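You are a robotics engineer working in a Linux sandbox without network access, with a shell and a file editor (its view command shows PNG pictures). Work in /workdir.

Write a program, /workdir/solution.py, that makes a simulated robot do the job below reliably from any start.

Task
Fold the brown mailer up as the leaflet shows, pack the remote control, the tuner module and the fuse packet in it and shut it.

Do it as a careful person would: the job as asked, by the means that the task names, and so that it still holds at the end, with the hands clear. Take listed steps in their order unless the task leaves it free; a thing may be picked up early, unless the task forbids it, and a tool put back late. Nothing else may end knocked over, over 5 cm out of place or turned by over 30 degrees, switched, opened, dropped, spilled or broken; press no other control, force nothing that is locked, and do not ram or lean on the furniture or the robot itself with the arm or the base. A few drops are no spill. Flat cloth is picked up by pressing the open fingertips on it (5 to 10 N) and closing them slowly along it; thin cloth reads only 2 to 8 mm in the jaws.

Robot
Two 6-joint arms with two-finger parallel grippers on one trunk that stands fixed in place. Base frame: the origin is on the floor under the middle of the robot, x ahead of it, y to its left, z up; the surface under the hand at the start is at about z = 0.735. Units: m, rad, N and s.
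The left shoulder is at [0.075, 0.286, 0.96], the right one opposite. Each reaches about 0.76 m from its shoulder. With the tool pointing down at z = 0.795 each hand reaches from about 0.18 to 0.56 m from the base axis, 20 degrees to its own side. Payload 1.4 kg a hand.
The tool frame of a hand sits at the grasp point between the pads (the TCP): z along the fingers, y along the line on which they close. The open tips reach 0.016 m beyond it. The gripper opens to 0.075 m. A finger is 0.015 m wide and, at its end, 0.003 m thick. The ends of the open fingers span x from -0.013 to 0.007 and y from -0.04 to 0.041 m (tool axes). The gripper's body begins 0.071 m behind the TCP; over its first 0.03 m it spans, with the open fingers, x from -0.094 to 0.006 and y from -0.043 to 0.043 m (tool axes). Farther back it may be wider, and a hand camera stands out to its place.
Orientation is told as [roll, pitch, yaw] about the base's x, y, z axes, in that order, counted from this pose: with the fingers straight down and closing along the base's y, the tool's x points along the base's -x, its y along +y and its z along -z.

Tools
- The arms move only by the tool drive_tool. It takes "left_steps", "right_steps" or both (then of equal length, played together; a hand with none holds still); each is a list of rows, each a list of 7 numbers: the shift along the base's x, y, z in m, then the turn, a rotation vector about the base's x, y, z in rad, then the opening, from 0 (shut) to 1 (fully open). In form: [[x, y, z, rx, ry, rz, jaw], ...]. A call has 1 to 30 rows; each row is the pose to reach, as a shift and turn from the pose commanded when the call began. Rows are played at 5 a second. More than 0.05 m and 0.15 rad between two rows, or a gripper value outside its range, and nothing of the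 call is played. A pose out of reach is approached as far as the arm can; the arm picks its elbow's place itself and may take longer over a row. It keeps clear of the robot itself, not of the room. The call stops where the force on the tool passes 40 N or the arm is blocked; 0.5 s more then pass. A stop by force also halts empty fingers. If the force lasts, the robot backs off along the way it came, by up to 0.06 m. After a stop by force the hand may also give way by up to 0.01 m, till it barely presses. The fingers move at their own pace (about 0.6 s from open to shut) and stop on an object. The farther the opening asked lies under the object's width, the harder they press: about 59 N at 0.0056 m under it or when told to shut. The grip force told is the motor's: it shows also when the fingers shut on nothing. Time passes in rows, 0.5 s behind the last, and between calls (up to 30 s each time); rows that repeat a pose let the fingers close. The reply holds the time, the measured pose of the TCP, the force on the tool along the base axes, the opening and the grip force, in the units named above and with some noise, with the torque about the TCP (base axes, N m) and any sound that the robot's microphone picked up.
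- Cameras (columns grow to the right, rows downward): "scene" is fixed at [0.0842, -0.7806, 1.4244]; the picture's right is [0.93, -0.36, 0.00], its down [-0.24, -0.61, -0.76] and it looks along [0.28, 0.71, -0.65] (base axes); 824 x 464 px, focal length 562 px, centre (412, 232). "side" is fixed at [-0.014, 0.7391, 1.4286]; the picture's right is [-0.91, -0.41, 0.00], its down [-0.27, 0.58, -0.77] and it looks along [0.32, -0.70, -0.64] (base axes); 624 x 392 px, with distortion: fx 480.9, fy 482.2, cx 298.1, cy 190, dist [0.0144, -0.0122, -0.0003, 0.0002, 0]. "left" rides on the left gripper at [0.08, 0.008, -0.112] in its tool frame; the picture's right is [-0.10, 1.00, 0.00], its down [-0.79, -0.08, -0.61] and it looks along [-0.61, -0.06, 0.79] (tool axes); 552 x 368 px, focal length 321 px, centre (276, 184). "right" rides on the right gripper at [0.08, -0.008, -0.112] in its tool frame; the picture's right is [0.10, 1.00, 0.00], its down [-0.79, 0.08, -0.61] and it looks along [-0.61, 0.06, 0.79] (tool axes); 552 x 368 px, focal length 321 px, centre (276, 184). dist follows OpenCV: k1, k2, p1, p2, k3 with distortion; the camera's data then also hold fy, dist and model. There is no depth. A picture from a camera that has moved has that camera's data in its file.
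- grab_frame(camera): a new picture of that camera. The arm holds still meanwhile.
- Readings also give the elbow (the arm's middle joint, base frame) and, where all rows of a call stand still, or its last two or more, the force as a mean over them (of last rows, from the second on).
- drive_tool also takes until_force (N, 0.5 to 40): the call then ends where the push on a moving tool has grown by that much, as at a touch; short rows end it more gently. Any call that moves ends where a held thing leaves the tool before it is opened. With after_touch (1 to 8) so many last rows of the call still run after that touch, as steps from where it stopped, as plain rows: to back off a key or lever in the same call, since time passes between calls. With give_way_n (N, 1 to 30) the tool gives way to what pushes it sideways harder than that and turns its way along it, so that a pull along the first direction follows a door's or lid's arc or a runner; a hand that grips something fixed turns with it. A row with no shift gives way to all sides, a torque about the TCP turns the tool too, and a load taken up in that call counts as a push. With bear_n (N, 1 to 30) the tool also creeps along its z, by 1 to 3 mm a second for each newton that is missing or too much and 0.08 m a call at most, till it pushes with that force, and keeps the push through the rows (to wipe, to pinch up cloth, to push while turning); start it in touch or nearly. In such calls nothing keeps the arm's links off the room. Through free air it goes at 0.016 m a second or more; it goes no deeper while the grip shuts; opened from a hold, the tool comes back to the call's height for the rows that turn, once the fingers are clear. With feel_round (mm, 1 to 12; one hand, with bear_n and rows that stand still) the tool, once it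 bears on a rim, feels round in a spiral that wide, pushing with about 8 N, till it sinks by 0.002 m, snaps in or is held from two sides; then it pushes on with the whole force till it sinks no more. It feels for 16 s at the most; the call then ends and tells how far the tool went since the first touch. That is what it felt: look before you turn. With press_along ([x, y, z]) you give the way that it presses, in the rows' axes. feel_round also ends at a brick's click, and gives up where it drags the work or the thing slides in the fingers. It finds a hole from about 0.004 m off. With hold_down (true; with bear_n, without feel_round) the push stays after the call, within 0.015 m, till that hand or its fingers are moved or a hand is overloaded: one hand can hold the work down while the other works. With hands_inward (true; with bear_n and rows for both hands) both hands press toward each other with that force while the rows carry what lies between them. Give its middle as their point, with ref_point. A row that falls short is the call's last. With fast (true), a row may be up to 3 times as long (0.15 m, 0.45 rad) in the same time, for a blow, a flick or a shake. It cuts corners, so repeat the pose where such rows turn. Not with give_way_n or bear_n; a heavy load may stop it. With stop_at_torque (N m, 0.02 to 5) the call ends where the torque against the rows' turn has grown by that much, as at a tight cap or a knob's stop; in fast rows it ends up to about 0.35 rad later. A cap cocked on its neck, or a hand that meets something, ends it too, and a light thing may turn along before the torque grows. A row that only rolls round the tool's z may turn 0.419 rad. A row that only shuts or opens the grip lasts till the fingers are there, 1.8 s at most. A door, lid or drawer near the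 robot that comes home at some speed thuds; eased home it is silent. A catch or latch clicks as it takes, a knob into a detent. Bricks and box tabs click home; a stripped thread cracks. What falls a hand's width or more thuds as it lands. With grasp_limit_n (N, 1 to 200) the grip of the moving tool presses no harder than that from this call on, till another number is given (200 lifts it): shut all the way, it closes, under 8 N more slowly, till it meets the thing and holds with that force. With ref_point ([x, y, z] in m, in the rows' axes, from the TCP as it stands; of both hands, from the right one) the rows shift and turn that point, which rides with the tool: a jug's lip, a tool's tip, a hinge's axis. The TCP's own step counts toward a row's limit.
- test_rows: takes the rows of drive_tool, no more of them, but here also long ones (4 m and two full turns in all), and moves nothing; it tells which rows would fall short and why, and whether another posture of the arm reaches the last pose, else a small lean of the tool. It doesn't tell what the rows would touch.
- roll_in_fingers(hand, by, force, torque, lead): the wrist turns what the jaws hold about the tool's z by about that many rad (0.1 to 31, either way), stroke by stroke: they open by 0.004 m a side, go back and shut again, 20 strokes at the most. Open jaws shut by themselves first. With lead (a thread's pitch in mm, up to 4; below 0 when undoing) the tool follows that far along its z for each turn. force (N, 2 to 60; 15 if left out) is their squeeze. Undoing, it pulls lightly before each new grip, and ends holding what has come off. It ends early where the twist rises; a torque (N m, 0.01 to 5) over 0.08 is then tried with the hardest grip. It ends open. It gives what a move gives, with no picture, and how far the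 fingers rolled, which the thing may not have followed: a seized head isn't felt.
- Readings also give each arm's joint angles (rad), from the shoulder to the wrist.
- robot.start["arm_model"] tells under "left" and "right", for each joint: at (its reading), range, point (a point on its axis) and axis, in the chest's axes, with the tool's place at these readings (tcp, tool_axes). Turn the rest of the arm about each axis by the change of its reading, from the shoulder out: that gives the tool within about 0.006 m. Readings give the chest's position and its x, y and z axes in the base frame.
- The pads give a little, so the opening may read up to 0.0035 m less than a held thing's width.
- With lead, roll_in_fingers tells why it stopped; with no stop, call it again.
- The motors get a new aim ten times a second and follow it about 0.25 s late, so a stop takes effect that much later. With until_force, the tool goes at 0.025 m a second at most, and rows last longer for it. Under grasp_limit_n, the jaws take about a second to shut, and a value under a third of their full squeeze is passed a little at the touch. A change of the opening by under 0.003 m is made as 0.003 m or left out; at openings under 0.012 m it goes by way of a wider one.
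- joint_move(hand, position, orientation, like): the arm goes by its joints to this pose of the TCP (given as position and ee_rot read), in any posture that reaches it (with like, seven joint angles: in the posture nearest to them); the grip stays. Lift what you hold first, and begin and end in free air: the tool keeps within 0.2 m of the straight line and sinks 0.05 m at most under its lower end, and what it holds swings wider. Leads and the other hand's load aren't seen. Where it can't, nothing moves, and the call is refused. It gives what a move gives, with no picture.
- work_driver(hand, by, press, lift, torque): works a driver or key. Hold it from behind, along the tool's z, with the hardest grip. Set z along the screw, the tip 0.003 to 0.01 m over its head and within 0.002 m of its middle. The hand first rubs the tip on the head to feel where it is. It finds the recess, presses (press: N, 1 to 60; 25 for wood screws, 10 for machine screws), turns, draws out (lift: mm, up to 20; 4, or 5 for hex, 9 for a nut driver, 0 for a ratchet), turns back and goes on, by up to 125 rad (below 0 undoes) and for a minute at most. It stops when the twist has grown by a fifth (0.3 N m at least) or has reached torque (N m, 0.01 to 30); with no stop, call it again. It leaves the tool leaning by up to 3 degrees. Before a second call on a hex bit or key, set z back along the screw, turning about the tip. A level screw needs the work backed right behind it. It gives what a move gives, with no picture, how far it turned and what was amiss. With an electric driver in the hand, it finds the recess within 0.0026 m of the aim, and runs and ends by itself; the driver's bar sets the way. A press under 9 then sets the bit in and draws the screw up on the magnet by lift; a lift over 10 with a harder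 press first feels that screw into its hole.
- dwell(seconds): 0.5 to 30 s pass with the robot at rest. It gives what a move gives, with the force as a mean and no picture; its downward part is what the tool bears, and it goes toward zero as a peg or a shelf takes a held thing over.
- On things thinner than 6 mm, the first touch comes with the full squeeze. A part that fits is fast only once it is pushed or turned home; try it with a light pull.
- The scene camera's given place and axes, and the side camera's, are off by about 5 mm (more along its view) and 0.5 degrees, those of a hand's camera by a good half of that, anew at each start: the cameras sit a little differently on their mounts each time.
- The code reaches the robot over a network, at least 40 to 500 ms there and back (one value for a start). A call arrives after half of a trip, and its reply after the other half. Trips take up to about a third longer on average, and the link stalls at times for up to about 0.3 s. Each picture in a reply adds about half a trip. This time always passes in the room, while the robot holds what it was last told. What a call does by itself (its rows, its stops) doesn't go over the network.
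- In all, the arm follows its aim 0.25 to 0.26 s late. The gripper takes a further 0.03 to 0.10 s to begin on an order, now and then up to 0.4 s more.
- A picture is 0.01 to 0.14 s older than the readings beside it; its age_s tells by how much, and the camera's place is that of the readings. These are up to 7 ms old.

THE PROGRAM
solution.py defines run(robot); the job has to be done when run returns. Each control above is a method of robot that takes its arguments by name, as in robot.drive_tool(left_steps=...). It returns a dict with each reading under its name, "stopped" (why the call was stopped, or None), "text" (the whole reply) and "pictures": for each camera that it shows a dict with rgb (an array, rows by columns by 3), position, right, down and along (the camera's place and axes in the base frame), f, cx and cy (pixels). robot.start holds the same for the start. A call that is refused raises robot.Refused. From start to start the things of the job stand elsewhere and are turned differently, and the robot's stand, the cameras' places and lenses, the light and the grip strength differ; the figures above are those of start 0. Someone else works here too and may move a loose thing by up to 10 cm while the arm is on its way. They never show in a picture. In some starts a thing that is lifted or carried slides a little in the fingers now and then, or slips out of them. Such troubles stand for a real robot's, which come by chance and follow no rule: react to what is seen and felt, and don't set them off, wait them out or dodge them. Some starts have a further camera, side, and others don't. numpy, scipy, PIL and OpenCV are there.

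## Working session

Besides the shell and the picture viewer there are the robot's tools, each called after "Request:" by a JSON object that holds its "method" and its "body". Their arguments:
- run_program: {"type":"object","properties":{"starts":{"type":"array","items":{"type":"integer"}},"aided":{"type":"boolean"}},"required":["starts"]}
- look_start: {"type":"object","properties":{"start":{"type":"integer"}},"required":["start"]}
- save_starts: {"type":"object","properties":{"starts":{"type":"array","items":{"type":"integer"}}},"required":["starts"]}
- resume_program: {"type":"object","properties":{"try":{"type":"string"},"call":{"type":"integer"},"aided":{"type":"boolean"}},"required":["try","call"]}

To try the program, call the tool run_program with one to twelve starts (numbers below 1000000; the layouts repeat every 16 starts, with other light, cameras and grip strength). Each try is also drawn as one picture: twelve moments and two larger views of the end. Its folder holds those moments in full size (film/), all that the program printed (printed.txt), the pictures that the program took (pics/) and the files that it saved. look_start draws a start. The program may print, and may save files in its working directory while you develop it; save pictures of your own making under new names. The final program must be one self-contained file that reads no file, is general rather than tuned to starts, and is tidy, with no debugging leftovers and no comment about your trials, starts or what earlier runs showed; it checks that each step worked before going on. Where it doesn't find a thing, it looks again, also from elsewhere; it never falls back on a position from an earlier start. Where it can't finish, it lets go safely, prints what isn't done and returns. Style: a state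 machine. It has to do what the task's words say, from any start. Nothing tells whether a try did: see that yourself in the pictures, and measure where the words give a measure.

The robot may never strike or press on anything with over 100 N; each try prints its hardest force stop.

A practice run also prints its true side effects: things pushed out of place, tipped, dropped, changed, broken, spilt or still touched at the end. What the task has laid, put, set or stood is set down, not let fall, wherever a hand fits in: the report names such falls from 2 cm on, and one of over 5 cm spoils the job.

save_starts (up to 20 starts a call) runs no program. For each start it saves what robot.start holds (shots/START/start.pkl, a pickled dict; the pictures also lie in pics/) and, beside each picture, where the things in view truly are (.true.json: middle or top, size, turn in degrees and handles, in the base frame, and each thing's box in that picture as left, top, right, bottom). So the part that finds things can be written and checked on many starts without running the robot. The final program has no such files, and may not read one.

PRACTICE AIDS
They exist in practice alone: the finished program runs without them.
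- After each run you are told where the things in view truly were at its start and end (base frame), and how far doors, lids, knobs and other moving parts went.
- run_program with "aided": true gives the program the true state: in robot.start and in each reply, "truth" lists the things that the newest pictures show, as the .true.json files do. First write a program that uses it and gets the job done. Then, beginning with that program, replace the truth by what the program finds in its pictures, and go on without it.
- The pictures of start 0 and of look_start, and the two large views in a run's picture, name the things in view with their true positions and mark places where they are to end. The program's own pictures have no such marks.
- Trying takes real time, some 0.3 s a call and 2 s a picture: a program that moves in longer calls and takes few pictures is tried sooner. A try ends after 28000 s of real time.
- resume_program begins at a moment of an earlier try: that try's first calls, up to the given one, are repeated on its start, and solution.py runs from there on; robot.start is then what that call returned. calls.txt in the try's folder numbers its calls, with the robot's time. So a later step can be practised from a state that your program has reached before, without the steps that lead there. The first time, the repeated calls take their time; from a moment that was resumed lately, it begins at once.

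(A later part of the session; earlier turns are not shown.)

Request:
{"method": "run_program", "body": {"starts": [12,11,8,13,14], "aided": true}}

```text
start 12: the program ran to its end; ended at 92 s after 49 calls; force stops 0; side effects: pk mailer is still touched; pk mailer back is still touched; picture: runs/009_start12/film.png
truly, at the start (base frame, m): brown mailer middle [0.367, -0.02, 0.747], turned -90.0 degrees; remote control middle [0.41, 0.402, 0.754], turned 123.0 degrees; brown mailer inside top [0.371, -0.02, 0.749], turned -90.0 degrees; tuner module middle [0.517, -0.24, 0.754], turned 100.0 degrees; fuse packet middle [0.377, -0.439, 0.754], turned -29.0 degrees; brown mailer right inner wall middle [0.367, -0.231, 0.747], turned to -0.0 degrees (shut 90.0, open 0.0); brown mailer right wall top middle [0.367, -0.193, 0.747], turned to -0.0 degrees (shut 90.0, open 0.0); brown mailer right outer wall middle [0.367, -0.154, 0.747], turned to 0.0 degrees (shut 90.0, open 0.0); brown mailer right front ear middle [0.276, -0.14, 0.747], turned to -0.0 degrees (shut 90.0, open 0.0); brown mailer right back ear middle [0.458, -0.14, 0.747], turned to 0.0 degrees (shut 90.0, open 0.0); brown mailer front wall middle [0.275, -0.02, 0.747], turned to 0.0 degrees (shut 90.0, open 0.0); brown mailer right lid wing middle [0.549, -0.134, 0.747], turned to 0.0 degrees (shut 90.0, open 0.0); brown mailer left inner wall middle [0.367, 0.191, 0.747], turned to -0.0 degrees (shut 90.0, open 0.0); black work board middle [0.447, -0.02, 0.74], turned -90.0 degrees; brown mailer back wall middle [0.459, -0.02, 0.747], turned to -0.0 degrees (shut 90.0, open 0.0); brown mailer left wall top middle [0.367, 0.153, 0.747], turned to -0.0 degrees (shut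 90.0, open 0.0)
truly, at the end (base frame, m): brown mailer middle [0.363, -0.02, 0.747], turned -89.0 degrees; remote control middle [0.41, 0.402, 0.754], turned 123.0 degrees; brown mailer inside top [0.367, -0.02, 0.749], turned -89.0 degrees; tuner module middle [0.517, -0.24, 0.754], turned 100.0 degrees; fuse packet middle [0.377, -0.439, 0.754], turned -29.0 degrees; brown mailer left back ear middle [0.451, 0.1, 0.756], turned to 21.0 degrees (shut 90.0, open 0.0); brown mailer right front ear middle [0.275, -0.143, 0.747], turned to 0.0 degrees (shut 90.0, open 0.0); brown mailer right outer wall middle [0.366, -0.154, 0.747], turned to -0.0 degrees (shut 90.0, open 0.0); brown mailer back wall middle [0.455, -0.018, 0.747], turned to -0.0 degrees (shut 90.0, open 0.0); black work board middle [0.447, -0.02, 0.74], turned -90.0 degrees; brown mailer right wall top middle [0.367, -0.193, 0.748], turned to 11.3 degrees (shut 90.0, open 0.0); brown mailer left outer wall middle [0.36, 0.114, 0.747], turned to 0.0 degrees (shut 90.0, open 0.0); brown mailer left lid wing middle [0.542, 0.097, 0.749], turned to 4.2 degrees (shut 90.0, open 0.0); brown mailer right inner wall middle [0.368, -0.23, 0.758], turned to 3.5 degrees (shut 90.0, open 0.0); brown mailer lid middle [0.545, -0.016, 0.747], turned to 0.1 degrees (shut 90.0, open 0.0); brown mailer left wall top middle [0.359, 0.152, 0.748], turned to 10.4 degrees (shut 90.0, open 0.0)
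truly, parts that move: brown mailer right inner wall turns from 90 (shut) to 0 (open) degrees: -0 at the start, -0 to 17.8 on the way, 3.5 at the end; brown mailer right wall top turns from 90 (shut) to 0 (open) degrees: -0 at the start, -0 to 33.4 on the way, 11.3 at the end; brown mailer right outer wall turns from 90 (shut) to 0 (open) degrees: 0 at the start, -0.1 to 0 on the way, -0 at the end; brown mailer right front ear turns from 90 (shut) to 0 (open) degrees: -0 at the start, -0 to 0.1 on the way, 0 at the end; brown mailer right back ear turns from 90 (shut) to 0 (open) degrees: 0 at the start, 0 to 50.2 on the way, 21.6 at the end; brown mailer front wall turns from 90 (shut) to 0 (open) degrees: 0 at the start, -0.1 to 0.3 on the way, -0 at the end; brown mailer right lid wing turns from 90 (shut) to 0 (open) degrees: 0 at the start, 0 to 5.4 on the way, 5.4 at the end; brown mailer left inner wall turns from 90 (shut) to 0 (open) degrees: -0 at the start, -0 to 21 on the way, 5.3 at the end

start 11: the program ran to its end; ended at 86 s after 45 calls; force stops 1, the hardest at 40 N; side effects: pk mailer is still touched; pk mailer back is still touched; picture: runs/009_start11/film.png
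truly, at the start (base frame, m): brown mailer middle [0.361, -0.005, 0.747], turned -89.0 degrees; remote control middle [0.348, 0.371, 0.754], turned 121.0 degrees; brown mailer inside top [0.365, -0.004, 0.749], turned -89.0 degrees; tuner module middle [0.524, -0.369, 0.754], turned 142.0 degrees; fuse packet middle [0.392, -0.407, 0.754], turned 145.0 degrees; brown mailer left inner wall middle [0.359, 0.207, 0.747], turned to -0.0 degrees (shut 90.0, open 0.0); brown mailer left wall top middle [0.359, 0.168, 0.747], turned to -0.0 degrees (shut 90.0, open 0.0); brown mailer left outer wall middle [0.359, 0.129, 0.747], turned to 0.0 degrees (shut 90.0, open 0.0); brown mailer left front ear middle [0.269, 0.115, 0.747], turned to -0.0 degrees (shut 90.0, open 0.0); brown mailer left back ear middle [0.45, 0.116, 0.747], turned to 0.0 degrees (shut 90.0, open 0.0); brown mailer right inner wall middle [0.363, -0.216, 0.747], turned to -0.0 degrees (shut 90.0, open 0.0)
truly, at the end (base frame, m): brown mailer middle [0.364, -0.002, 0.747], turned -90.0 degrees; remote control middle [0.348, 0.371, 0.754], turned 121.0 degrees; brown mailer inside top [0.368, -0.002, 0.749], turned -90.0 degrees; tuner module middle [0.524, -0.369, 0.754], turned 142.0 degrees; fuse packet middle [0.392, -0.407, 0.754], turned 145.0 degrees; brown mailer right back ear middle [0.455, -0.121, 0.754], turned to 15.2 degrees (shut 90.0, open 0.0); brown mailer left front ear middle [0.273, 0.118, 0.748], turned to 0.3 degrees (shut 90.0, open 0.0); brown mailer left outer wall middle [0.364, 0.132, 0.747], turned to 0.0 degrees (shut 90.0, open 0.0); black work board middle [0.441, -0.004, 0.74], turned -89.0 degrees; brown mailer back wall middle [0.456, -0.002, 0.747], turned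 to -0.0 degrees (shut 90.0, open 0.0); brown mailer left wall top middle [0.364, 0.171, 0.747], turned to -0.3 degrees (shut 90.0, open 0.0); brown mailer left inner wall middle [0.364, 0.208, 0.757], turned to 15.5 degrees (shut 90.0, open 0.0); brown mailer right outer wall middle [0.364, -0.136, 0.747], turned to 0.1 degrees (shut 90.0, open 0.0); brown mailer right lid wing middle [0.547, -0.115, 0.748], turned to 0.4 degrees (shut 90.0, open 0.0); brown mailer lid middle [0.547, -0.002, 0.747], turned to 0.1 degrees (shut 90.0, open 0.0); brown mailer right wall top middle [0.365, -0.175, 0.748], turned to 0.2 degrees (shut 90.0, open 0.0)
truly, parts that move: brown mailer left inner wall turns from 90 (shut) to 0 (open) degrees: -0 at the start, -0 to 39.6 on the way, 15.5 at the end; brown mailer left wall top turns from 90 (shut) to 0 (open) degrees: -0 at the start, -0.3 to 13.5 on the way, -0.3 at the end; brown mailer left outer wall turns from 90 (shut) to 0 (open) degrees: 0 at the start, 0 to 0.2 on the way, 0 at the end; brown mailer left front ear turns from 90 (shut) to 0 (open) degrees: -0 at the start, -0 to 0.4 on the way, 0.3 at the end; brown mailer left back ear turns from 90 (shut) to 0 (open) degrees: 0 at the start, 0 to 35.2 on the way, 12.5 at the end; brown mailer right inner wall turns from 90 (shut) to 0 (open) degrees: -0 at the start, -0 to 39.8 on the way, 15.8 at the end; brown mailer right outer wall turns from 90 (shut) to 0 (open) degrees: 0 at the start, 0 to 0.1 on the way, 0.1 at the end; brown mailer right front ear turns from 90 (shut) to 0 (open) degrees: -0 at the start, -0 to 0.1 on the way, 0.1 at the end

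start 8: the program ran to its end; ended at 118 s after 64 calls; force stops 0; side effects: pk mailer is still touched; pk mailer back is still touched; picture: runs/009_start8/film.png
truly, at the start (base frame, m): brown mailer middle [0.36, 0.005, 0.747], turned -90.0 degrees; remote control middle [0.419, 0.387, 0.754], turned -159.0 degrees; brown mailer inside top [0.364, 0.005, 0.749], turned -90.0 degrees; tuner module middle [0.575, -0.282, 0.754], turned 179.0 degrees; fuse packet middle [0.358, -0.346, 0.754], turned -142.0 degrees; brown mailer left front ear middle [0.269, 0.124, 0.747], turned to -0.0 degrees (shut 90.0, open 0.0); brown mailer right front ear middle [0.271, -0.116, 0.747], turned to -0.0 degrees (shut 90.0, open 0.0); brown mailer right wall top middle [0.362, -0.168, 0.747], turned to -0.0 degrees (shut 90.0, open 0.0); brown mailer right outer wall middle [0.361, -0.129, 0.747], turned to 0.0 degrees (shut 90.0, open 0.0); brown mailer right inner wall middle [0.362, -0.206, 0.747], turned to -0.0 degrees (shut 90.0, open 0.0); brown mailer front wall middle [0.269, 0.004, 0.747], turned to 0.0 degrees (shut 90.0, open 0.0); brown mailer left outer wall middle [0.359, 0.139, 0.747], turned to 0.0 degrees (shut 90.0, open 0.0); brown mailer left wall top middle [0.359, 0.178, 0.747], turned to -0.0 degrees (shut 90.0, open 0.0); brown mailer left inner wall middle [0.359, 0.216, 0.747], turned to -0.0 degrees (shut 90.0, open 0.0); brown mailer right back ear middle [0.452, -0.115, 0.747], turned to 0.0 degrees (shut 90.0, open 0.0); brown mailer left back ear middle [0.45, 0.125, 0.747], turned to 0.0 degrees (shut 90.0, open 0.0)
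truly, at the end (base frame, m): brown mailer middle [0.364, 0.001, 0.747], turned -87.0 degrees; remote control middle [0.419, 0.387, 0.754], turned -159.0 degrees; brown mailer inside top [0.368, 0.002, 0.749], turned -87.0 degrees; tuner module middle [0.575, -0.282, 0.754], turned 179.0 degrees; fuse packet middle [0.358, -0.346, 0.754], turned -142.0 degrees; brown mailer left back ear middle [0.449, 0.125, 0.754], turned to 15.1 degrees (shut 90.0, open 0.0); brown mailer right front ear middle [0.279, -0.123, 0.747], turned to -0.0 degrees (shut 90.0, open 0.0); brown mailer right outer wall middle [0.37, -0.132, 0.748], turned to 0.4 degrees (shut 90.0, open 0.0); brown mailer back wall middle [0.456, 0.006, 0.747], turned to -0.1 degrees (shut 90.0, open 0.0); black work board middle [0.441, 0.005, 0.74], turned -90.0 degrees; brown mailer right wall top middle [0.372, -0.171, 0.748], turned to -0.4 degrees (shut 90.0, open 0.0); brown mailer left outer wall middle [0.358, 0.135, 0.747], turned to 0.0 degrees (shut 90.0, open 0.0); brown mailer left lid wing middle [0.541, 0.123, 0.749], turned to 3.1 degrees (shut 90.0, open 0.0); brown mailer right inner wall middle [0.374, -0.209, 0.748], turned to -0.4 degrees (shut 90.0, open 0.0); brown mailer lid middle [0.547, 0.01, 0.747], turned to 0.2 degrees (shut 90.0, open 0.0); brown mailer left wall top middle [0.356, 0.174, 0.748], turned to 3.7 degrees (shut 90.0, open 0.0)
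truly, parts that move: brown mailer left front ear turns from 90 (shut) to 0 (open) degrees: -0 at the start, -0 to -0 on the way, 0 at the end; brown mailer right front ear turns from 90 (shut) to 0 (open) degrees: -0 at the start, -0 to -0 on the way, -0 at the end; brown mailer right wall top turns from 90 (shut) to 0 (open) degrees: -0 at the start, -0.7 to -0 on the way, -0.4 at the end; brown mailer right outer wall turns from 90 (shut) to 0 (open) degrees: 0 at the start, 0 to 0.7 on the way, 0.4 at the end; brown mailer right inner wall turns from 90 (shut) to 0 (open) degrees: -0 at the start, -0.6 to 0.1 on the way, -0.4 at the end; brown mailer front wall turns from 90 (shut) to 0 (open) degrees: 0 at the start, -0.2 to 0.1 on the way, 0 at the end; brown mailer left outer wall turns from 90 (shut) to 0 (open) degrees: 0 at the start, 0 to 0.1 on the way, 0 at the end; brown mailer left wall top turns from 90 (shut) to 0 (open) degrees: -0 at the start, -0 to 3.7 on the way, 3.7 at the end

start 13: the program ran to its end; ended at 143 s after 67 calls; force stops 0; side effects: pk mailer is still touched; pk mailer back is still touched; picture: runs/009_start13/film.png
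truly, at the start (base frame, m): brown mailer middle [0.361, -0.002, 0.747], turned -91.0 degrees; remote control middle [0.435, 0.416, 0.754], turned -142.0 degrees; brown mailer inside top [0.365, -0.002, 0.749], turned -91.0 degrees; tuner module middle [0.471, -0.368, 0.754], turned 106.0 degrees; fuse packet middle [0.304, -0.357, 0.754], turned 150.0 degrees; brown mailer right inner wall middle [0.359, -0.214, 0.747], turned to -0.0 degrees (shut 90.0, open 0.0); brown mailer left outer wall middle [0.362, 0.132, 0.747], turned to 0.0 degrees (shut 90.0, open 0.0); brown mailer left front ear middle [0.272, 0.119, 0.747], turned to -0.0 degrees (shut 90.0, open 0.0); brown mailer right wall top middle [0.359, -0.175, 0.747], turned to -0.0 degrees (shut 90.0, open 0.0); brown mailer left wall top middle [0.363, 0.17, 0.747], turned to -0.0 degrees (shut 90.0, open 0.0); brown mailer left inner wall middle [0.363, 0.209, 0.747], turned to -0.0 degrees (shut 90.0, open 0.0); brown mailer right outer wall middle [0.359, -0.136, 0.747], turned to 0.0 degrees (shut 90.0, open 0.0); brown mailer front wall middle [0.269, -0.001, 0.747], turned to 0.0 degrees (shut 90.0, open 0.0); brown mailer left back ear middle [0.453, 0.117, 0.747], turned to 0.0 degrees (shut 90.0, open 0.0); brown mailer right back ear middle [0.45, -0.124, 0.747], turned to 0.0 degrees (shut 90.0, open 0.0); brown mailer right front ear middle [0.269, -0.122, 0.747], turned to -0.0 degrees (shut 90.0, open 0.0)
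truly, at the end (base frame, m): brown mailer middle [0.363, 0.0, 0.747], turned -92.0 degrees; remote control middle [0.435, 0.416, 0.754], turned -142.0 degrees; tuner module middle [0.471, -0.368, 0.754], turned 106.0 degrees; fuse packet middle [0.304, -0.357, 0.754], turned 150.0 degrees; brown mailer right back ear middle [0.45, -0.121, 0.757], turned to 22.1 degrees (shut 90.0, open 0.0); brown mailer left front ear middle [0.276, 0.123, 0.747], turned to -0.0 degrees (shut 90.0, open 0.0); brown mailer left outer wall middle [0.367, 0.134, 0.747], turned to -0.0 degrees (shut 90.0, open 0.0); brown mailer back wall middle [0.455, -0.003, 0.747], turned to -0.0 degrees (shut 90.0, open 0.0); black work board middle [0.441, -0.003, 0.74], turned -91.0 degrees; brown mailer left wall top middle [0.368, 0.173, 0.748], turned to 11.3 degrees (shut 90.0, open 0.0); brown mailer right outer wall middle [0.359, -0.134, 0.748], turned to 0.3 degrees (shut 90.0, open 0.0); brown mailer right lid wing middle [0.541, -0.119, 0.75], turned to 6.1 degrees (shut 90.0, open 0.0); brown mailer left inner wall middle [0.37, 0.21, 0.759], turned to 5.4 degrees (shut 90.0, open 0.0); brown mailer lid middle [0.545, -0.005, 0.747], turned to 0.2 degrees (shut 90.0, open 0.0); brown mailer right wall top middle [0.357, -0.172, 0.748], turned to -0.3 degrees (shut 90.0, open 0.0); brown mailer front wall middle [0.271, 0.003, 0.747], turned to 0.0 degrees (shut 90.0, open 0.0)
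truly, parts that move: brown mailer right inner wall turns from 90 (shut) to 0 (open) degrees: -0 at the start, -0.6 to 0.2 on the way, -0.3 at the end; brown mailer left outer wall turns from 90 (shut) to 0 (open) degrees: 0 at the start, -0.1 to 0.8 on the way, -0 at the end; brown mailer left front ear turns from 90 (shut) to 0 (open) degrees: -0 at the start, -0 to -0 on the way, -0 at the end; brown mailer right wall top turns from 90 (shut) to 0 (open) degrees: -0 at the start, -0.7 to 0.2 on the way, -0.3 at the end; brown mailer left wall top turns from 90 (shut) to 0 (open) degrees: -0 at the start, -0 to 32.4 on the way, 11.3 at the end; brown mailer left inner wall turns from 90 (shut) to 0 (open) degrees: -0 at the start, -0 to 20.4 on the way, 5.4 at the end; brown mailer right outer wall turns from 90 (shut) to 0 (open) degrees: 0 at the start, 0 to 0.6 on the way, 0.3 at the end; brown mailer front wall turns from 90 (shut) to 0 (open) degrees: 0 at the start, -0.1 to 0.2 on the way, 0 at the end

start 14: the program ran to its end; ended at 117 s after 63 calls; force stops 0; side effects: pk mailer is still touched; pk mailer back is still touched; picture: runs/009_start14/film.png
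truly, at the start (base frame, m): brown mailer middle [0.367, -0.07, 0.747], turned -90.0 degrees; remote control middle [0.37, 0.34, 0.754], turned 83.0 degrees; brown mailer inside top [0.371, -0.07, 0.749], turned -90.0 degrees; tuner module middle [0.579, -0.333, 0.754], turned -142.0 degrees; fuse packet middle [0.45, -0.409, 0.754], turned -147.0 degrees; brown mailer left front ear middle [0.276, 0.05, 0.747], turned to -0.0 degrees (shut 90.0, open 0.0); brown mailer left outer wall middle [0.367, 0.064, 0.747], turned to 0.0 degrees (shut 90.0, open 0.0); brown mailer front wall middle [0.275, -0.07, 0.747], turned to 0.0 degrees (shut 90.0, open 0.0); brown mailer left wall top middle [0.367, 0.103, 0.747], turned to -0.0 degrees (shut 90.0, open 0.0); brown mailer right outer wall middle [0.367, -0.204, 0.747], turned to 0.0 degrees (shut 90.0, open 0.0); brown mailer right wall top middle [0.367, -0.243, 0.747], turned to -0.0 degrees (shut 90.0, open 0.0); brown mailer right front ear middle [0.276, -0.19, 0.747], turned to -0.0 degrees (shut 90.0, open 0.0); brown mailer right inner wall middle [0.367, -0.281, 0.747], turned to -0.0 degrees (shut 90.0, open 0.0); brown mailer left inner wall middle [0.367, 0.141, 0.747], turned to -0.0 degrees (shut 90.0, open 0.0); brown mailer right back ear middle [0.458, -0.19, 0.747], turned to 0.0 degrees (shut 90.0, open 0.0); brown mailer left back ear middle [0.458, 0.05, 0.747], turned to 0.0 degrees (shut 90.0, open 0.0)
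truly, at the end (base frame, m): brown mailer middle [0.369, -0.071, 0.747], turned -89.0 degrees; remote control middle [0.37, 0.34, 0.754], turned 83.0 degrees; brown mailer inside top [0.373, -0.07, 0.749], turned -89.0 degrees; tuner module middle [0.579, -0.333, 0.754], turned -142.0 degrees; fuse packet middle [0.45, -0.409, 0.754], turned -147.0 degrees; brown mailer left back ear middle [0.458, 0.051, 0.747], turned to 0.2 degrees (shut 90.0, open 0.0); brown mailer right front ear middle [0.28, -0.192, 0.747], turned to -0.0 degrees (shut 90.0, open 0.0); brown mailer right outer wall middle [0.371, -0.205, 0.747], turned to -0.0 degrees (shut 90.0, open 0.0); brown mailer back wall middle [0.461, -0.069, 0.747], turned to -0.0 degrees (shut 90.0, open 0.0); black work board middle [0.447, -0.07, 0.74], turned -90.0 degrees; brown mailer right wall top middle [0.372, -0.243, 0.748], turned to 4.5 degrees (shut 90.0, open 0.0); brown mailer left lid wing middle [0.549, 0.045, 0.753], turned to 11.8 degrees (shut 90.0, open 0.0); brown mailer right inner wall middle [0.373, -0.28, 0.758], turned to 12.0 degrees (shut 90.0, open 0.0); brown mailer left outer wall middle [0.367, 0.063, 0.747], turned to 0.0 degrees (shut 90.0, open 0.0); brown mailer lid middle [0.552, -0.068, 0.747], turned to 0.1 degrees (shut 90.0, open 0.0); brown mailer left wall top middle [0.366, 0.102, 0.748], turned to 10.2 degrees (shut 90.0, open 0.0)
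truly, parts that move: brown mailer left front ear turns from 90 (shut) to 0 (open) degrees: -0 at the start, -0 to -0 on the way, 0 at the end; brown mailer left outer wall turns from 90 (shut) to 0 (open) degrees: 0 at the start, 0 to 1.4 on the way, 0 at the end; brown mailer front wall turns from 90 (shut) to 0 (open) degrees: 0 at the start, -0.2 to 0 on the way, 0 at the end; brown mailer left wall top turns from 90 (shut) to 0 (open) degrees: -0 at the start, -0 to 32 on the way, 10.2 at the end; brown mailer right outer wall turns from 90 (shut) to 0 (open) degrees: 0 at the start, -0.1 to 0.1 on the way, -0 at the end; brown mailer right wall top turns from 90 (shut) to 0 (open) degrees: -0 at the start, -0 to 19.1 on the way, 4.5 at the end; brown mailer right front ear turns from 90 (shut) to 0 (open) degrees: -0 at the start, -0 to -0 on the way, -0 at the end; brown mailer right inner wall turns from 90 (shut) to 0 (open) degrees: -0 at the start, -0 to 33.7 on the way, 12 at the end
```

```bash
cd /workdir && for s in 12 11 8 13 14; do echo "== $s"; cut -c1-330 runs/009_start$s/log.txt; done
```

```text
== 12
16 offset (-3,-13,0)
30 wing -12 30 2 5 (-6,0,-3) (-8,1,-3) (-8,-4,-3) (-8,-6,-4) (-15,8,-19) (-15,6,-16) (-7,1,0) rw=5 lw=4
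38 ear -12 0 4 7 (-2,1,-3) (-2,0,-4) (-4,-1,-3) (-4,-4,-4) (-3,3,-5) (-3,0,-6) (-8,1,0) rbe=22 lbe=21
47 inner -22 0 4 5 (-1,-0,-4) (-1,1,-4) (-3,0,-2) (-3,-1,-4) (-3,2,-4) (-3,2,-5) (-7,1,0) ri=4 rt=11 li=5 lt=10
51 body l(-1,1,-1)F(2,-1,0) r(1,1,-1)F(2,2,1) (360,-19,1) 0 
64 front -20 10 4 6 (-5,1,-3) (1,3,-3) (22,0,-13) (-4,0,35) 
64 body l(-5,4,-6)F(-1,1,20) r(-1,0,-2)F(3,2,-0) (363,-20,0) 2 
73 body l(-5,4,-6)F(-1,2,20) r(-1,1,-1)F(2,2,-0) (363,-20,0) 1 
76 body l(-5,4,-6)F(-0,2,20) r(-12,-7,-14)F(-1,0,2) (363,-20,0) 1 
84 body l(-5,4,-6)F(-1,2,20) r(-1,1,-1)F(1,2,1) (363,-20,0) 1 
92 front_ear l(-4,3,-6)F(0,1,19) r(-0,1,-1)F(2,1,-1) (363,-20,0) 1 
== 11
16 offset (-12,-10,-17)
24 ! stopped in row 11 (left hand): the force on the tool passed its limit at 40 N (the readings are from after the stop); the commanded pose is now the measured one
24 wing 0 30 4 7 a move was cut short (0,0,0) 
32 ear -12 25 4 7 (-12,-1,-3) (-9,-1,-3) (-11,-4,-4) (-10,-3,-3) (-9,8,-15) (-8,7,-12) (3,-2,0) lbe=12 rbe=15
41 inner -22 0 4 8 (-3,-3,-3) (-1,0,-4) (-5,-1,-3) (-2,-2,-3) (-6,2,-6) (-3,1,-6) (2,2,-17) li=16 ri=16
45 body l(-2,-1,-3)F(2,-1,-0) r(-1,-1,-2)F(3,1,0) (363,-3,1) 0 
58 front -20 25 4 6 (-7,2,-3) (-1,3,-3) (20,-3,-8) (3,3,-17) 
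58 body l(-1,2,-4)F(2,-1,-2) r(-6,-2,-6)F(-3,-1,20) (364,-2,0) 0 
66 body l(-2,1,-4)F(2,-1,-0) r(-6,-2,-6)F(-1,-1,20) (364,-2,0) 0 
70 body l(-11,7,-14)F(-0,-1,2) r(-6,-2,-6)F(-1,1,20) (364,-2,0) 0 
78 body l(-5,1,-3)F(1,-2,-0) r(-6,-2,-6)F(-1,-0,20) (364,-2,0) 0 
85 front_ear l(-3,3,-3)F(2,-1,-2) r(-6,-2,-6)F(-1,-0,20) (364,-2,0) 0 
== 8
13 offset (-8,10,0)
30 wing -12 30 4 4 (-9,1,-3) (-8,-5,-2) (-9,-10,-15) (1,0,0) lw=3
37 ear -22 25 4 6 (-8,3,-3) (-7,-4,-3) (-7,5,-11) (1,0,0) lbe=15
46 inner -12 0 2 5 (-1,0,-2) (-1,-2,-2) (-5,-15,-7) (1,0,0) lt=3 li=5
62 wing -12 30 4 7 (-8,-0,-1) (-8,-5,-3) (-18,-25,-24) (0,-2,0) rw=9
67 ear -22 0 4 5 (-4,-2,-1) (-4,-3,-2) the right hand does not reach (0,-2,0) 
76 inner 0 0 4 7 (-24,4,-3) (-22,2,-4) (-3,-23,-10) (0,-2,0) 
79 body l(-2,-1,-3)F(3,-1,-0) r(-1,2,-0)F(2,0,-1) (359,5,1) 0 
92 front -12 10 4 6 (-5,4,-2) (3,5,-3) (21,1,-5) (4,-3,52) 
92 body l(-5,2,-7)F(-3,1,20) r(2,-3,-3)F(2,1,-0) (364,2,0) 3 
99 body l(-5,2,-7)F(-1,2,20) r(-3,-0,-2)F(2,2,-1) (364,2,0) 3 
103 body l(-5,2,-7)F(-1,1,19) r(-11,-6,-14)F(0,1,1) (364,2,0) 3 
110 body l(-5,2,-7)F(-1,2,20) r(-3,-0,-0)F(2,1,-1) (364,2,0) 3 
117 front_ear l(-5,1,-7)F(-2,1,20) r(-3,-1,-1)F(2,2,-1) (364,1,0) 3 
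== 13
17 offset (0,-1,17)
36 wing -12 30 4 7 (-9,1,-6) (-8,-5,-3) (-16,-21,-24) (0,0,0) rw=6
45 ear -22 0 4 5 (-3,-3,-5) (-4,-3,-4) (-4,1,-6) (0,0,0) rbe=22
56 inner 0 0 4 7 (-2,2,-5) (-5,-2,-4) (-3,-20,-10) (0,0,0) 
74 wing -12 30 4 7 (-6,2,-3) (-7,-3,-3) (-8,11,-18) (-1,2,17) lw=13
84 ear -22 0 4 8 (-2,-1,-3) (-2,-1,-3) (-1,4,-7) (-1,2,17) lbe=20
93 inner -12 0 4 4 (-4,2,-3) (-4,1,-3) (-4,3,-2) (-1,2,17) lt=11 li=5
97 body l(0,-0,-2)F(2,-1,0) r(-2,0,-4)F(3,-0,0) (360,-2,0) -1 
113 front -20 10 4 6 (-2,2,-3) (1,4,-3) (21,-3,-9) (2,2,-17) 
113 body l(-2,2,-2)F(2,-1,-0) r(-5,-3,-8)F(-1,-1,18) (363,0,0) -2 
122 body l(-1,1,-2)F(1,-2,-0) r(-5,-2,-8)F(1,-2,19) (363,0,0) -2 
126 body l(-12,9,-14)F(-1,-0,3) r(-5,-2,-8)F(-0,-2,18) (363,0,0) -2 
134 body l(-1,2,-2)F(2,-1,-0) r(-5,-2,-8)F(-0,-2,20) (363,0,0) -2 
142 front_ear l(-4,2,-3)F(1,-1,-1) r(-5,-2,-8)F(-0,-1,19) (363,0,0) -2 
== 14
14 offset (-6,7,0)
32 wing -12 30 4 7 (-6,2,-2) (-7,-4,-3) (-7,11,-20) (0,0,0) lw=12
32 ear -22 0 4 8 the left hand does not reach (0,0,0) 
41 inner -12 0 4 4 (-2,-0,-3) (-4,-1,-3) (-4,5,-3) (0,0,0) lt=10
57 wing -22 30 4 6 (-10,1,-2) (-8,-4,-3) (-9,8,-16) (0,-1,0) rw=14
65 ear -12 0 2 5 (-4,0,-2) (-3,-1,-3) (-4,7,-8) (0,-1,0) rbe=18
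74 inner -12 0 4 7 (-6,1,-2) (-7,-1,-4) (-6,2,-5) (0,-1,0) rt=4 ri=12
77 body l(-2,1,-2)F(3,0,-1) r(-2,0,-1)F(3,0,0) (367,-69,0) 0 
90 front -20 25 4 6 (-4,5,-3) (1,3,-3) (22,2,-8) (2,0,17) 
90 body l(-2,3,-5)F(-1,1,20) r(-3,-2,-2)F(3,1,-1) (369,-70,0) 1 
98 body l(-2,3,-5)F(-1,1,20) r(-2,-1,0)F(0,1,-2) (369,-70,0) 1 
102 body l(-2,3,-4)F(-2,0,20) r(-16,-6,-13)F(-1,0,1) (369,-70,0) 1 
109 body l(-2,3,-4)F(0,1,20) r(-3,-0,-1)F(-0,-0,-2) (369,-71,0) 1 
116 front_ear l(-2,3,-4)F(-1,3,20) r(-2,-0,-1)F(1,0,-1) (369,-71,0) 1 
```

```bash
cd /workdir/dev && cat arm.py ops.py
```

```text
# ---------------------------------------------------------------- the arms
STIFFNESS = np.array([80.0, 80.0, 80.0, 10.0, 10.0, 10.0])
PLAY = np.array([0.007, 0.009, 0.009, 0.023, 0.018, 0.018])
PLAY_PER_LOAD = np.array([0, 0.0021, 0.0021, 0, 0, 0])
BACKLASH = 0.0022
TIP = np.array([0.0, 0.0, 0.015])
ERROR_SPREAD = np.array([0.008, 0.012, 0.012, 0.06, 0.04, 0.04, 0.03, 0.03, 0.012] + [0.004] * 3 + [0.005] * 3)


class Trouble(Exception):
    """A step cannot go on as planned."""


class Way:
    """A waypoint of the fingertips in the mailer's frame; axes and opening carry over where left out."""

    def __init__(self, p=None, R=None, gap=None, force=(0, 0, 0), speed=0.12, swing=False, rows=1):
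        self.p, self.R, self.gap, self.force = p, R, gap, np.array(force, float)
        self.speed, self.swing, self.rows = speed, swing, rows

    def mirrored(self):
        m = np.array([1, -1, 1])
        return Way(None if self.p is None else self.p * m, None if self.R is None else self.R * np.outer(m, m),
                   self.gap, self.force * m, self.speed, self.swing, self.rows)


class Arm:
    """One arm: the errors of its readings, and the commands that bring the fingertips where they are wanted."""

    def __init__(self, hand, start):
        self.hand, self.side = hand, SIDE[hand]
        self.errors, self.sights, self.mount_seen = np.zeros(15), [], None
        self.read(start)
        self.restart(self.q)
        self.gap = self.gap_read
        p, R = fk(hand, self.q)
        view = View(start["pictures"][hand])
        self.mount_p, self.mount_R = R.T @ (view.C - p), R.T @ view.R

    def read(self, reply):
        self.q = joints_from_reading(self.hand, reply[self.hand + "_joint angles"])
        self.gap_read = reply[self.hand + "_finger_gap"]
        self.force_read = np.array(reply[self.hand + "_contact_force"])

    def restart(self, q):
        self.command, self.aim, self.heading, self.force = q, q, np.zeros(6), np.zeros(3)

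    def tcp(self, q, errors=None):
        errors = self.errors if errors is None else errors
        p, R = fk(self.hand, q + errors[:6])
        return p + errors[6:9], R

    def tip(self, q=None):
        p, R = self.tcp(self.q - BACKLASH * self.heading if q is None else q)
        return p + R @ TIP, R

    def solve(self, p, R, margin=0.03):
        q = ik(self.hand, p - R @ TIP - self.errors[6:9], R)
        if q is None:
            return None
        q = q - self.errors[:6]
        return q if np.all(q > Q_LOW + margin) and np.all(q < Q_HIGH - margin) else None

    def camera(self, q, errors):
        p, R = self.tcp(q, errors)
        return p + R @ (self.mount_p + errors[9:12]), R @ rexp(errors[12:]) @ self.mount_R

    def learn(self, view, info):
        """Refits the errors of the readings with one more measured place of the hand's camera."""
        spread = np.linalg.inv(info) + np.diag(np.repeat([0.0012, 0.004], 3) ** 2)
        self.sights.append((view.q, view.C, view.R, np.linalg.cholesky(np.linalg.inv(spread)).T))
        self.refit()

    def refit(self):
        def misses(errors):
            out = [errors / ERROR_SPREAD]
            if self.mount_seen is not None:
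                out.append((self.mount_p + errors[9:12] - self.mount_seen) / 0.0007)
            for q, C, R, weight in self.sights:
                C_model, R_model = self.camera(q, errors)
                out.append(weight @ np.append(C_model - C, rlog(R_model @ R.T)))
            return np.concatenate(out)

        self.errors = least_squares(misses, self.errors, x_scale=ERROR_SPREAD, loss="soft_l1", f_scale=2.5,
                                    max_nfev=8).x

    def lead(self, q, force):
        """The command that brings the soft, rubbing joints to q while the fingertips push with force."""
        self.heading = np.clip(self.heading + (q - self.aim) / 0.002, -1, 1)
        self.aim, self.force = q, force
        points, axes, p, R = chain(self.hand, q + self.errors[:6])
        push = np.cross(p + R @ TIP - points, force)
        push = (push * axes).sum(1)
        play = PLAY + BACKLASH + PLAY_PER_LOAD * np.abs(push - gravity_torque(points, axes, R))
        command = np.clip(q + play * self.heading + push / STIFFNESS, Q_LOW + 0.012, Q_HIGH - 0.012)
        return command


class Rig:
    """Both arms and the cameras, worked in the frame of the mailer."""

    def __init__(self, robot):
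        self.robot = robot
        self.arms = {hand: Arm(hand, robot.start) for hand in HANDS}
        self.pose = np.array([0.38, 0.0, 0.0])
        self.fixed = {}
        self.heard = ""

    def take(self, reply):
        for arm in self.arms.values():
            arm.read(reply)
        self.heard += reply["text"]
        return reply

    def resync(self, hand, lift=0.0):
        """Gives the arm a known command again, at the place where it stands."""
        arm = self.arms[hand]
        p, R = fk(hand, np.clip(arm.q, Q_LOW + 0.06, Q_HIGH - 0.06))
        p = p + [0, 0, lift]
        self.take(self.robot.joint_move(hand=hand, position=p.tolist(),
                                        orientation=Rot.from_matrix(R @ DOWN).as_euler("xyz").tolist()))
        arm.restart(ik(hand, p, R))

    def at(self, hand, aimed=False):
        """Place and axes of a hand's fingertips in the mailer's frame, as read or as last aimed."""
        arm, (origin, B) = self.arms[hand], place(self.pose)
        p, R = arm.tip(arm.aim if aimed else None)
        return B.T @ (p - origin), B.T @ R

    def reaches(self, hand, *ways):
        origin, B = place(self.pose)
        ways = [way if hand == "left" else way.mirrored() for way in ways]
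        return all(self.arms[hand].solve(B @ way.p + origin, B @ way.R, 0.06) is not None for way in ways)

    def stretch(self, arm, way, state):
        """The straight piece from state to a waypoint: its rows needed, its sampler and its end."""
        origin, B = place(self.pose)
        q0, force0, gap0 = state
        p0, R0 = arm.tip(q0)
        p1 = p0 if way.p is None else B @ way.p + origin
        R1 = R0 if way.R is None else B @ way.R
        force1, gap1, turn = B @ way.force, gap0 if way.gap is None else way.gap, rlog(R1 @ R0.T)

        def joints(u):
            q = arm.solve(p0 + u * (p1 - p0), rexp(u * turn) @ R0, -0.1)
            if q is None:
                raise Trouble(f"the {arm.hand} hand does not reach")
            return q

        q1 = joints(1)

        def sampler(u):
            return q0 + u * (q1 - q0) if way.swing else joints(u), force0 + u * (force1 - force0), gap0 + u * (gap1 - gap0)

        rows = max(way.rows, 5 * np.linalg.norm(p1 - p0) / way.speed, np.linalg.norm(turn) / 0.135)
        return int(np.ceil(rows)), sampler, (q1, force1, gap1)

    def go(self, hands, *ways, **options):
        """Takes one hand or both through waypoints that are written for the left hand."""
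        hands = [hands] if hands in HANDS else hands
        self.move({hand: [way if hand == "left" else way.mirrored() for way in ways] for hand in hands}, **options)

    def move(self, ways, **options):
        """Takes the hands through their waypoints, which they pass together."""
        arms = [self.arms[hand] for hand in ways]
        states = {arm: (arm.aim, arm.force, arm.gap) for arm in arms}
        samples = []
        for k in range(max(map(len, ways.values()))):
            pieces = [self.stretch(arm, (ways[arm.hand][k:] or [Way(force=rz(-self.pose[2]) @ states[arm][1])])[0],
                                   states[arm]) for arm in arms]
            n = max(piece[0] for piece in pieces)
            samples += [[piece[1]((i + 1) / n) for piece in pieces] for i in range(n)]
            states = {arm: piece[2] for arm, piece in zip(arms, pieces)}
        rows, last = [], [arm.command for arm in arms]
        for sample in samples:
            commands = [arm.lead(q, force) for arm, (q, force, _) in zip(arms, sample)]
            n = 1 + int(max(row_size(arm.hand, a, b) for arm, a, b in zip(arms, last, commands)))
            rows += [[(a + (b - a) * (i + 1) / n, s[2]) for a, b, s in zip(last, commands, sample)] for i in range(n)]
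            last = commands
        rows.append(rows[-1])
        for first in range(0, len(rows), 30):
            steps = {}
            for j, arm in enumerate(arms):
                p0, R0 = fk(arm.hand, arm.command)
                steps[arm.hand + "_steps"] = []
                for row in rows[first:first + 30]:
                    arm.command, arm.gap = row[j]
                    p, R = fk(arm.hand, arm.command)
                    steps[arm.hand + "_steps"].append([*(p - p0).tolist(), *rlog(R @ R0.T).tolist(),
                                                       float(np.clip(arm.gap / 0.075, 0, 1))])
            reply = self.take(self.robot.drive_tool(**steps, **options))
            if reply["stopped"] or "out of reach" in reply["text"]:
                for arm in self.arms.values() if reply["stopped"] else arms:
                    arm.restart(arm.q)
                raise Trouble("a move was cut short")

    def look(self, camera):
        view = View(self.robot.grab_frame(camera=camera)["pictures"][camera])
        if camera in self.arms:
            arm = self.arms[camera]
            R = view.R @ arm.mount_R.T
            q = ik(camera, view.C - R @ arm.mount_p, R)
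            arm.q = arm.q if q is None else q
            view.q = arm.q - BACKLASH * arm.heading
            view.C, view.R = arm.camera(view.q, arm.errors)
            view.hide_gripper(*arm.tcp(view.q), arm.gap_read, 24 if arm.mount_seen is None else 8)
        elif camera in self.fixed:
            view.C, view.R = self.fixed[camera]
        return view

    def calibrate(self):
        views = [View(p) for name, p in self.robot.start["pictures"].items() if name not in HANDS]
        self.pose, score = search_blank(views[:1], (0.4, 0), 0.25, np.radians(np.arange(-24, 25, 3)))
        for hand in HANDS:
            self.resync(hand)
        seen = {hand: [] for hand in HANDS}
        back = np.array([0.36 - self.pose[0], -self.pose[1], 0]) * 0.6
        for p, z, x in (((0.0, 0.14, 0.17), (0.1, -0.15, -1), (-1, 0.7, 0)),
                        ((-0.02, 0.10, 0.11), (0.0, -0.8, -1), (-1, 0, 0)),
                        ((0.08, 0.11, 0.11), (0.5, -0.5, -1), (-0.4, 1, 0)),
                        ((0.03, 0.15, 0.12), (-0.05, -0.2, -1), (0.3, 1, 0))):
            ways = {}
            for hand in HANDS:
                m = np.array([1, SIDE[hand], 1])
                ways[hand] = [Way(p * m + back, tool(z * m, x * m), 0.075, speed=0.22, swing=True)]
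            self.move(ways)
            for hand, arm in self.arms.items():
                view = self.look(hand)
                seen[hand].append(view)
                if len(arm.sights) < 2:
                    found, _ = search_blank([view], self.pose[:2], 0.08, self.pose[2] + np.radians(np.arange(-9, 10, 3)))
                    (o1, B1), (o0, B0) = place(found), place(self.pose)
                    view.C, view.R = B0 @ B1.T @ (view.C - o1) + o0, B0 @ B1.T @ view.R
                info = fit_camera(view, self.pose, (24, 16, 10, 6, 4, 3, 2, 2))
                if info is not None:
                    arm.learn(view, info)
        for hand, arm in self.arms.items():
            arm.mount_seen = find_tips(seen[hand], arm.mount_p, arm.mount_R)
            arm.refit()


def row_size(hand, a, b):
    """The step between two commands, as a share of the longest row allowed."""
    (p0, R0), (p1, R1) = fk(hand, a), fk(hand, b)
    return max(np.linalg.norm(p1 - p0) / 0.048, np.linalg.norm(rlog(R1 @ R0.T)) / 0.146)


# ---------------------------------------------------------------- the job
X, Y, Z = np.eye(3)
OTHER = {"left": "right", "right": "left"}
WORK_X = 0.41


def across(out=0.0, pitch=0.0):
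    """Left tool axes, closing along y, camera toward the robot; the hand leans outward and toward the robot."""
    return rx(-np.radians(out)) @ ry(-np.radians(pitch)) @ DOWN


def along(out=0.0, pitch=0.0):
    """Left tool axes, closing along x, camera outward; the hand leans outward and toward the robot."""
    return ry(-np.radians(pitch)) @ rx(-np.radians(out)) @ rz(-np.pi / 2) @ DOWN


def at(x, y, z):
    return np.array([x, y, z]) / 1000


def sole(R):
    """How far the lowest corner of the shut fingertips lies under their middle."""
    return -min((R @ at(x, y, 1))[2] for x in (-6, 7) for y in (-3, 3)) * Z


class Job:
    def __init__(self, rig):
        self.rig, self.go = rig, rig.go
        self.angles = dict.fromkeys(PANELS, 0.0)

    def park(self, hands, rise=60):
        hands = [hands] if hands in HANDS else hands
        ways = {}
        for hand in hands:
            p, R = self.rig.at(hand, True)
            rest = Way(at(-30, 200, 130), rz(-0.7) @ across(15, 15), speed=0.25, swing=True)
            ways[hand] = [Way(p - R[:, 2] * rise / 1000, speed=0.15), rest if hand == "left" else rest.mirrored()]
        self.rig.move(ways)

    def hold(self, hand, x, y):
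        R = along(33)
        p = at(x, y, 3) + sole(R)
        self.go(hand, Way(p + 0.07 * Z, R, 0.07, speed=0.25, swing=True), Way(p + 0.012 * Z), Way(p, speed=0.05),
                Way(force=-18 * Z, rows=2))

    def pry(self, hands, hinge, inward, length, R, top=50, push=3.5):
        """Lifts a flat panel by pushing on its edge, so that it keeps a slope that a finger gets under."""
        def edge(angle):
            return hinge + length * (Z * np.sin(angle) - inward * np.cos(angle)) - 0.002 * inward + sole(R)

        start = edge(0) - 0.012 * inward
        self.go(hands, Way(start + 0.04 * Z, R, 0, speed=0.25, swing=True), Way(start + 0.01 * Z),
                Way(start, force=-1.5 * Z, speed=0.05), Way(edge(0), force=-1.5 * Z + 1.5 * inward, speed=0.04),
                Way(force=push * inward - Z),
                *[Way(edge(a), force=push * (inward * np.cos(a) - Z * np.sin(a)) + 0.7 * Z, speed=0.05)
                  for a in np.radians(np.linspace(0, top, 6))],
                Way(edge(np.radians(top)) - 0.012 * inward), Way(edge(0.45) - 0.018 * inward))

    def front_wall(self):
        holder = "left" if self.rig.pose[1] > 0 else "right"
        hand = OTHER[holder]
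        self.hold(holder, 66, 62)
        self.pry(hand, at(-56.5, 28, 0), X, 0.0705, along(0, -15))
        self.see()
        self.overfold_front(hand, 168)
        self.see()

    def overfold_front(self, hand, peak):
        start = self.angles["front"]
        edge = [on("front", at(-127, 40, 0), {"front": a}) - at(5, 0, 16) for a in np.linspace(start, 75, 4)]
        edge[0][2] = max(edge[0][2], 0.008)
        face = [Way(on("front", at(-112, 45, -3), {"front": a}), along(28, 8)) for a in np.linspace(100, peak, 4)]
        self.go(hand, Way(edge[0] - 0.012 * X, along(8)), Way(edge[0], speed=0.06),
                *[Way(p, along(12 + 4 * i), force=1.5 * X, speed=0.08) for i, p in enumerate(edge[1:])], *face,
                Way(force=-3 * Z, rows=5), *face[-2::-1], Way(at(-80, 50, 62)), Way(at(-85, 110, 90)))

    def front_ear(self, hand):
        R = along(28)

        def pin(x, y, gap):
            return Way(at(x - gap / 2, y, 28), R, gap / 1000, speed=0.08)

        self.go(hand, Way(at(-90, 135, 60), R, 0, speed=0.25, swing=True), pin(-78, 133, 0), pin(-50, 132, 0),
                pin(-30, 121, 0), pin(-21, 106, 64), pin(-21, 84, 64), pin(-28, 68, 52), pin(-40, 60, 32),
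                pin(-52, 60, 8), Way(rows=5), pin(-36, 62, 44), pin(-22, 82, 60), pin(-22, 112, 60))
        self.see()

    def back_ears(self, hands):
        pitch = next(p for p in range(0, 41, 5)
                     if all(self.rig.reaches(hand, Way(at(105, 110, 0), across(-15, p))) for hand in hands))
        self.pry(hands, at(86, 95, 0), -Y, 0.051, across(-15, pitch), 55, 3)
        self.see()

        def face(angle, off=3):
            return Way(on("left back ear", at(86, 134, -off), {"left back ear": angle}), speed=0.09)

        R = across(38, pitch)
        self.go(hands, Way(at(86, 158, 4) + sole(R), R), Way(at(86, 139, 4) + sole(R), speed=0.06),
                *[face(a) for a in np.linspace(30, 172, 7)], Way(force=-3 * Z, rows=5),
                *[face(a, 6) for a in (150, 120, 90, 65)])
        self.see()

    def ear_grip(self, wall, slant, back=0.0, out=10, **more):
        """Waypoint of a hand on a back ear, with the fingers at a slant to the back wall's normal."""
        R = ry(-np.radians(wall)) @ across(out, -slant)
        p = on("left back ear", at(94, 117, 1.5), {"back": wall, "left back ear": 90 - out})
        return Way(p - back * R[:, 2], R, **more)

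    def raise_back(self, keeper):
        rig, grip = self.rig, self.ear_grip
        slant = next(s for s in range(5, -41, -5)
                     if all(rig.reaches(hand, Way(grip(0, s).p + 0.02 * X, grip(0, s).R)) for hand in HANDS))
        wall = 50 + min(slant, 0) / 2
        self.go(HANDS, Way(at(86, 125, 70)), grip(0, slant, 0.045, gap=0.045), grip(0, slant, speed=0.08), Way(gap=0, rows=4),
                *[grip(a, slant, force=-Z) for a in np.linspace(0, wall, 6)[1:]])
        self.see()
        rig.pose = np.array([WORK_X, rig.pose[1], 0.0])
        self.go(HANDS, grip(wall, slant, speed=0.08))
        self.go(keeper, Way(gap=0.03, rows=2), grip(wall, 38), Way(gap=0, rows=4))
        self.go(OTHER[keeper], Way(gap=0.03, rows=2))
        self.park(OTHER[keeper])
        self.go(keeper, *[grip(a, 38, out=o, force=-Z) for a, o in zip(np.linspace(wall, 89, 5)[1:], (8, 6, 4, 2))],
                Way(force=-7 * Z, rows=2))
        self.see()

    def roll_side(self, hand):
        self.pry(hand, at(-6, 173, 0), -Y, 0.071, across(-15, 26), 55, 3)
        self.see()

        def corner(outer, bend, pitch, low=None, gap=0.0):
            angles = {"left outer": outer, "left top": bend / 2, "left inner": bend / 2}
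            upper = on("left inner", at(-8, 226, -3), angles)
            if low is None:
                R = across(50, pitch)
                return Way(upper + R[:, 1] * gap / 2, R, gap, speed=0.08)
            span = on("left outer", at(-8, 98 + low, 0), angles) - upper
            return Way(upper + span / 2, across(np.degrees(np.arctan2(-span[2], span[1])), pitch), np.linalg.norm(span),
                       speed=0.05)

        self.go(hand, Way(at(-8, 256, 9), across(50)), Way(at(-8, 228, 9), speed=0.06),
                corner(12, 28, 0), corner(24, 38, 5, gap=0.02), corner(36, 52, 12, gap=0.05), corner(47, 70, 20, gap=0.062),
                corner(57, 90, 26, 60), corner(74, 90, 28, 58), corner(89, 92, 28, 56), corner(89, 115, 28, 48),
                corner(89, 138, 28, 37), corner(89, 158, 28, 28), Way(at(-8, 94.5, 24), across(0, 28), 0.012, rows=2),
                Way(gap=0, rows=4))
        self.see()
        self.go(hand, Way(force=-6 * Z))
```

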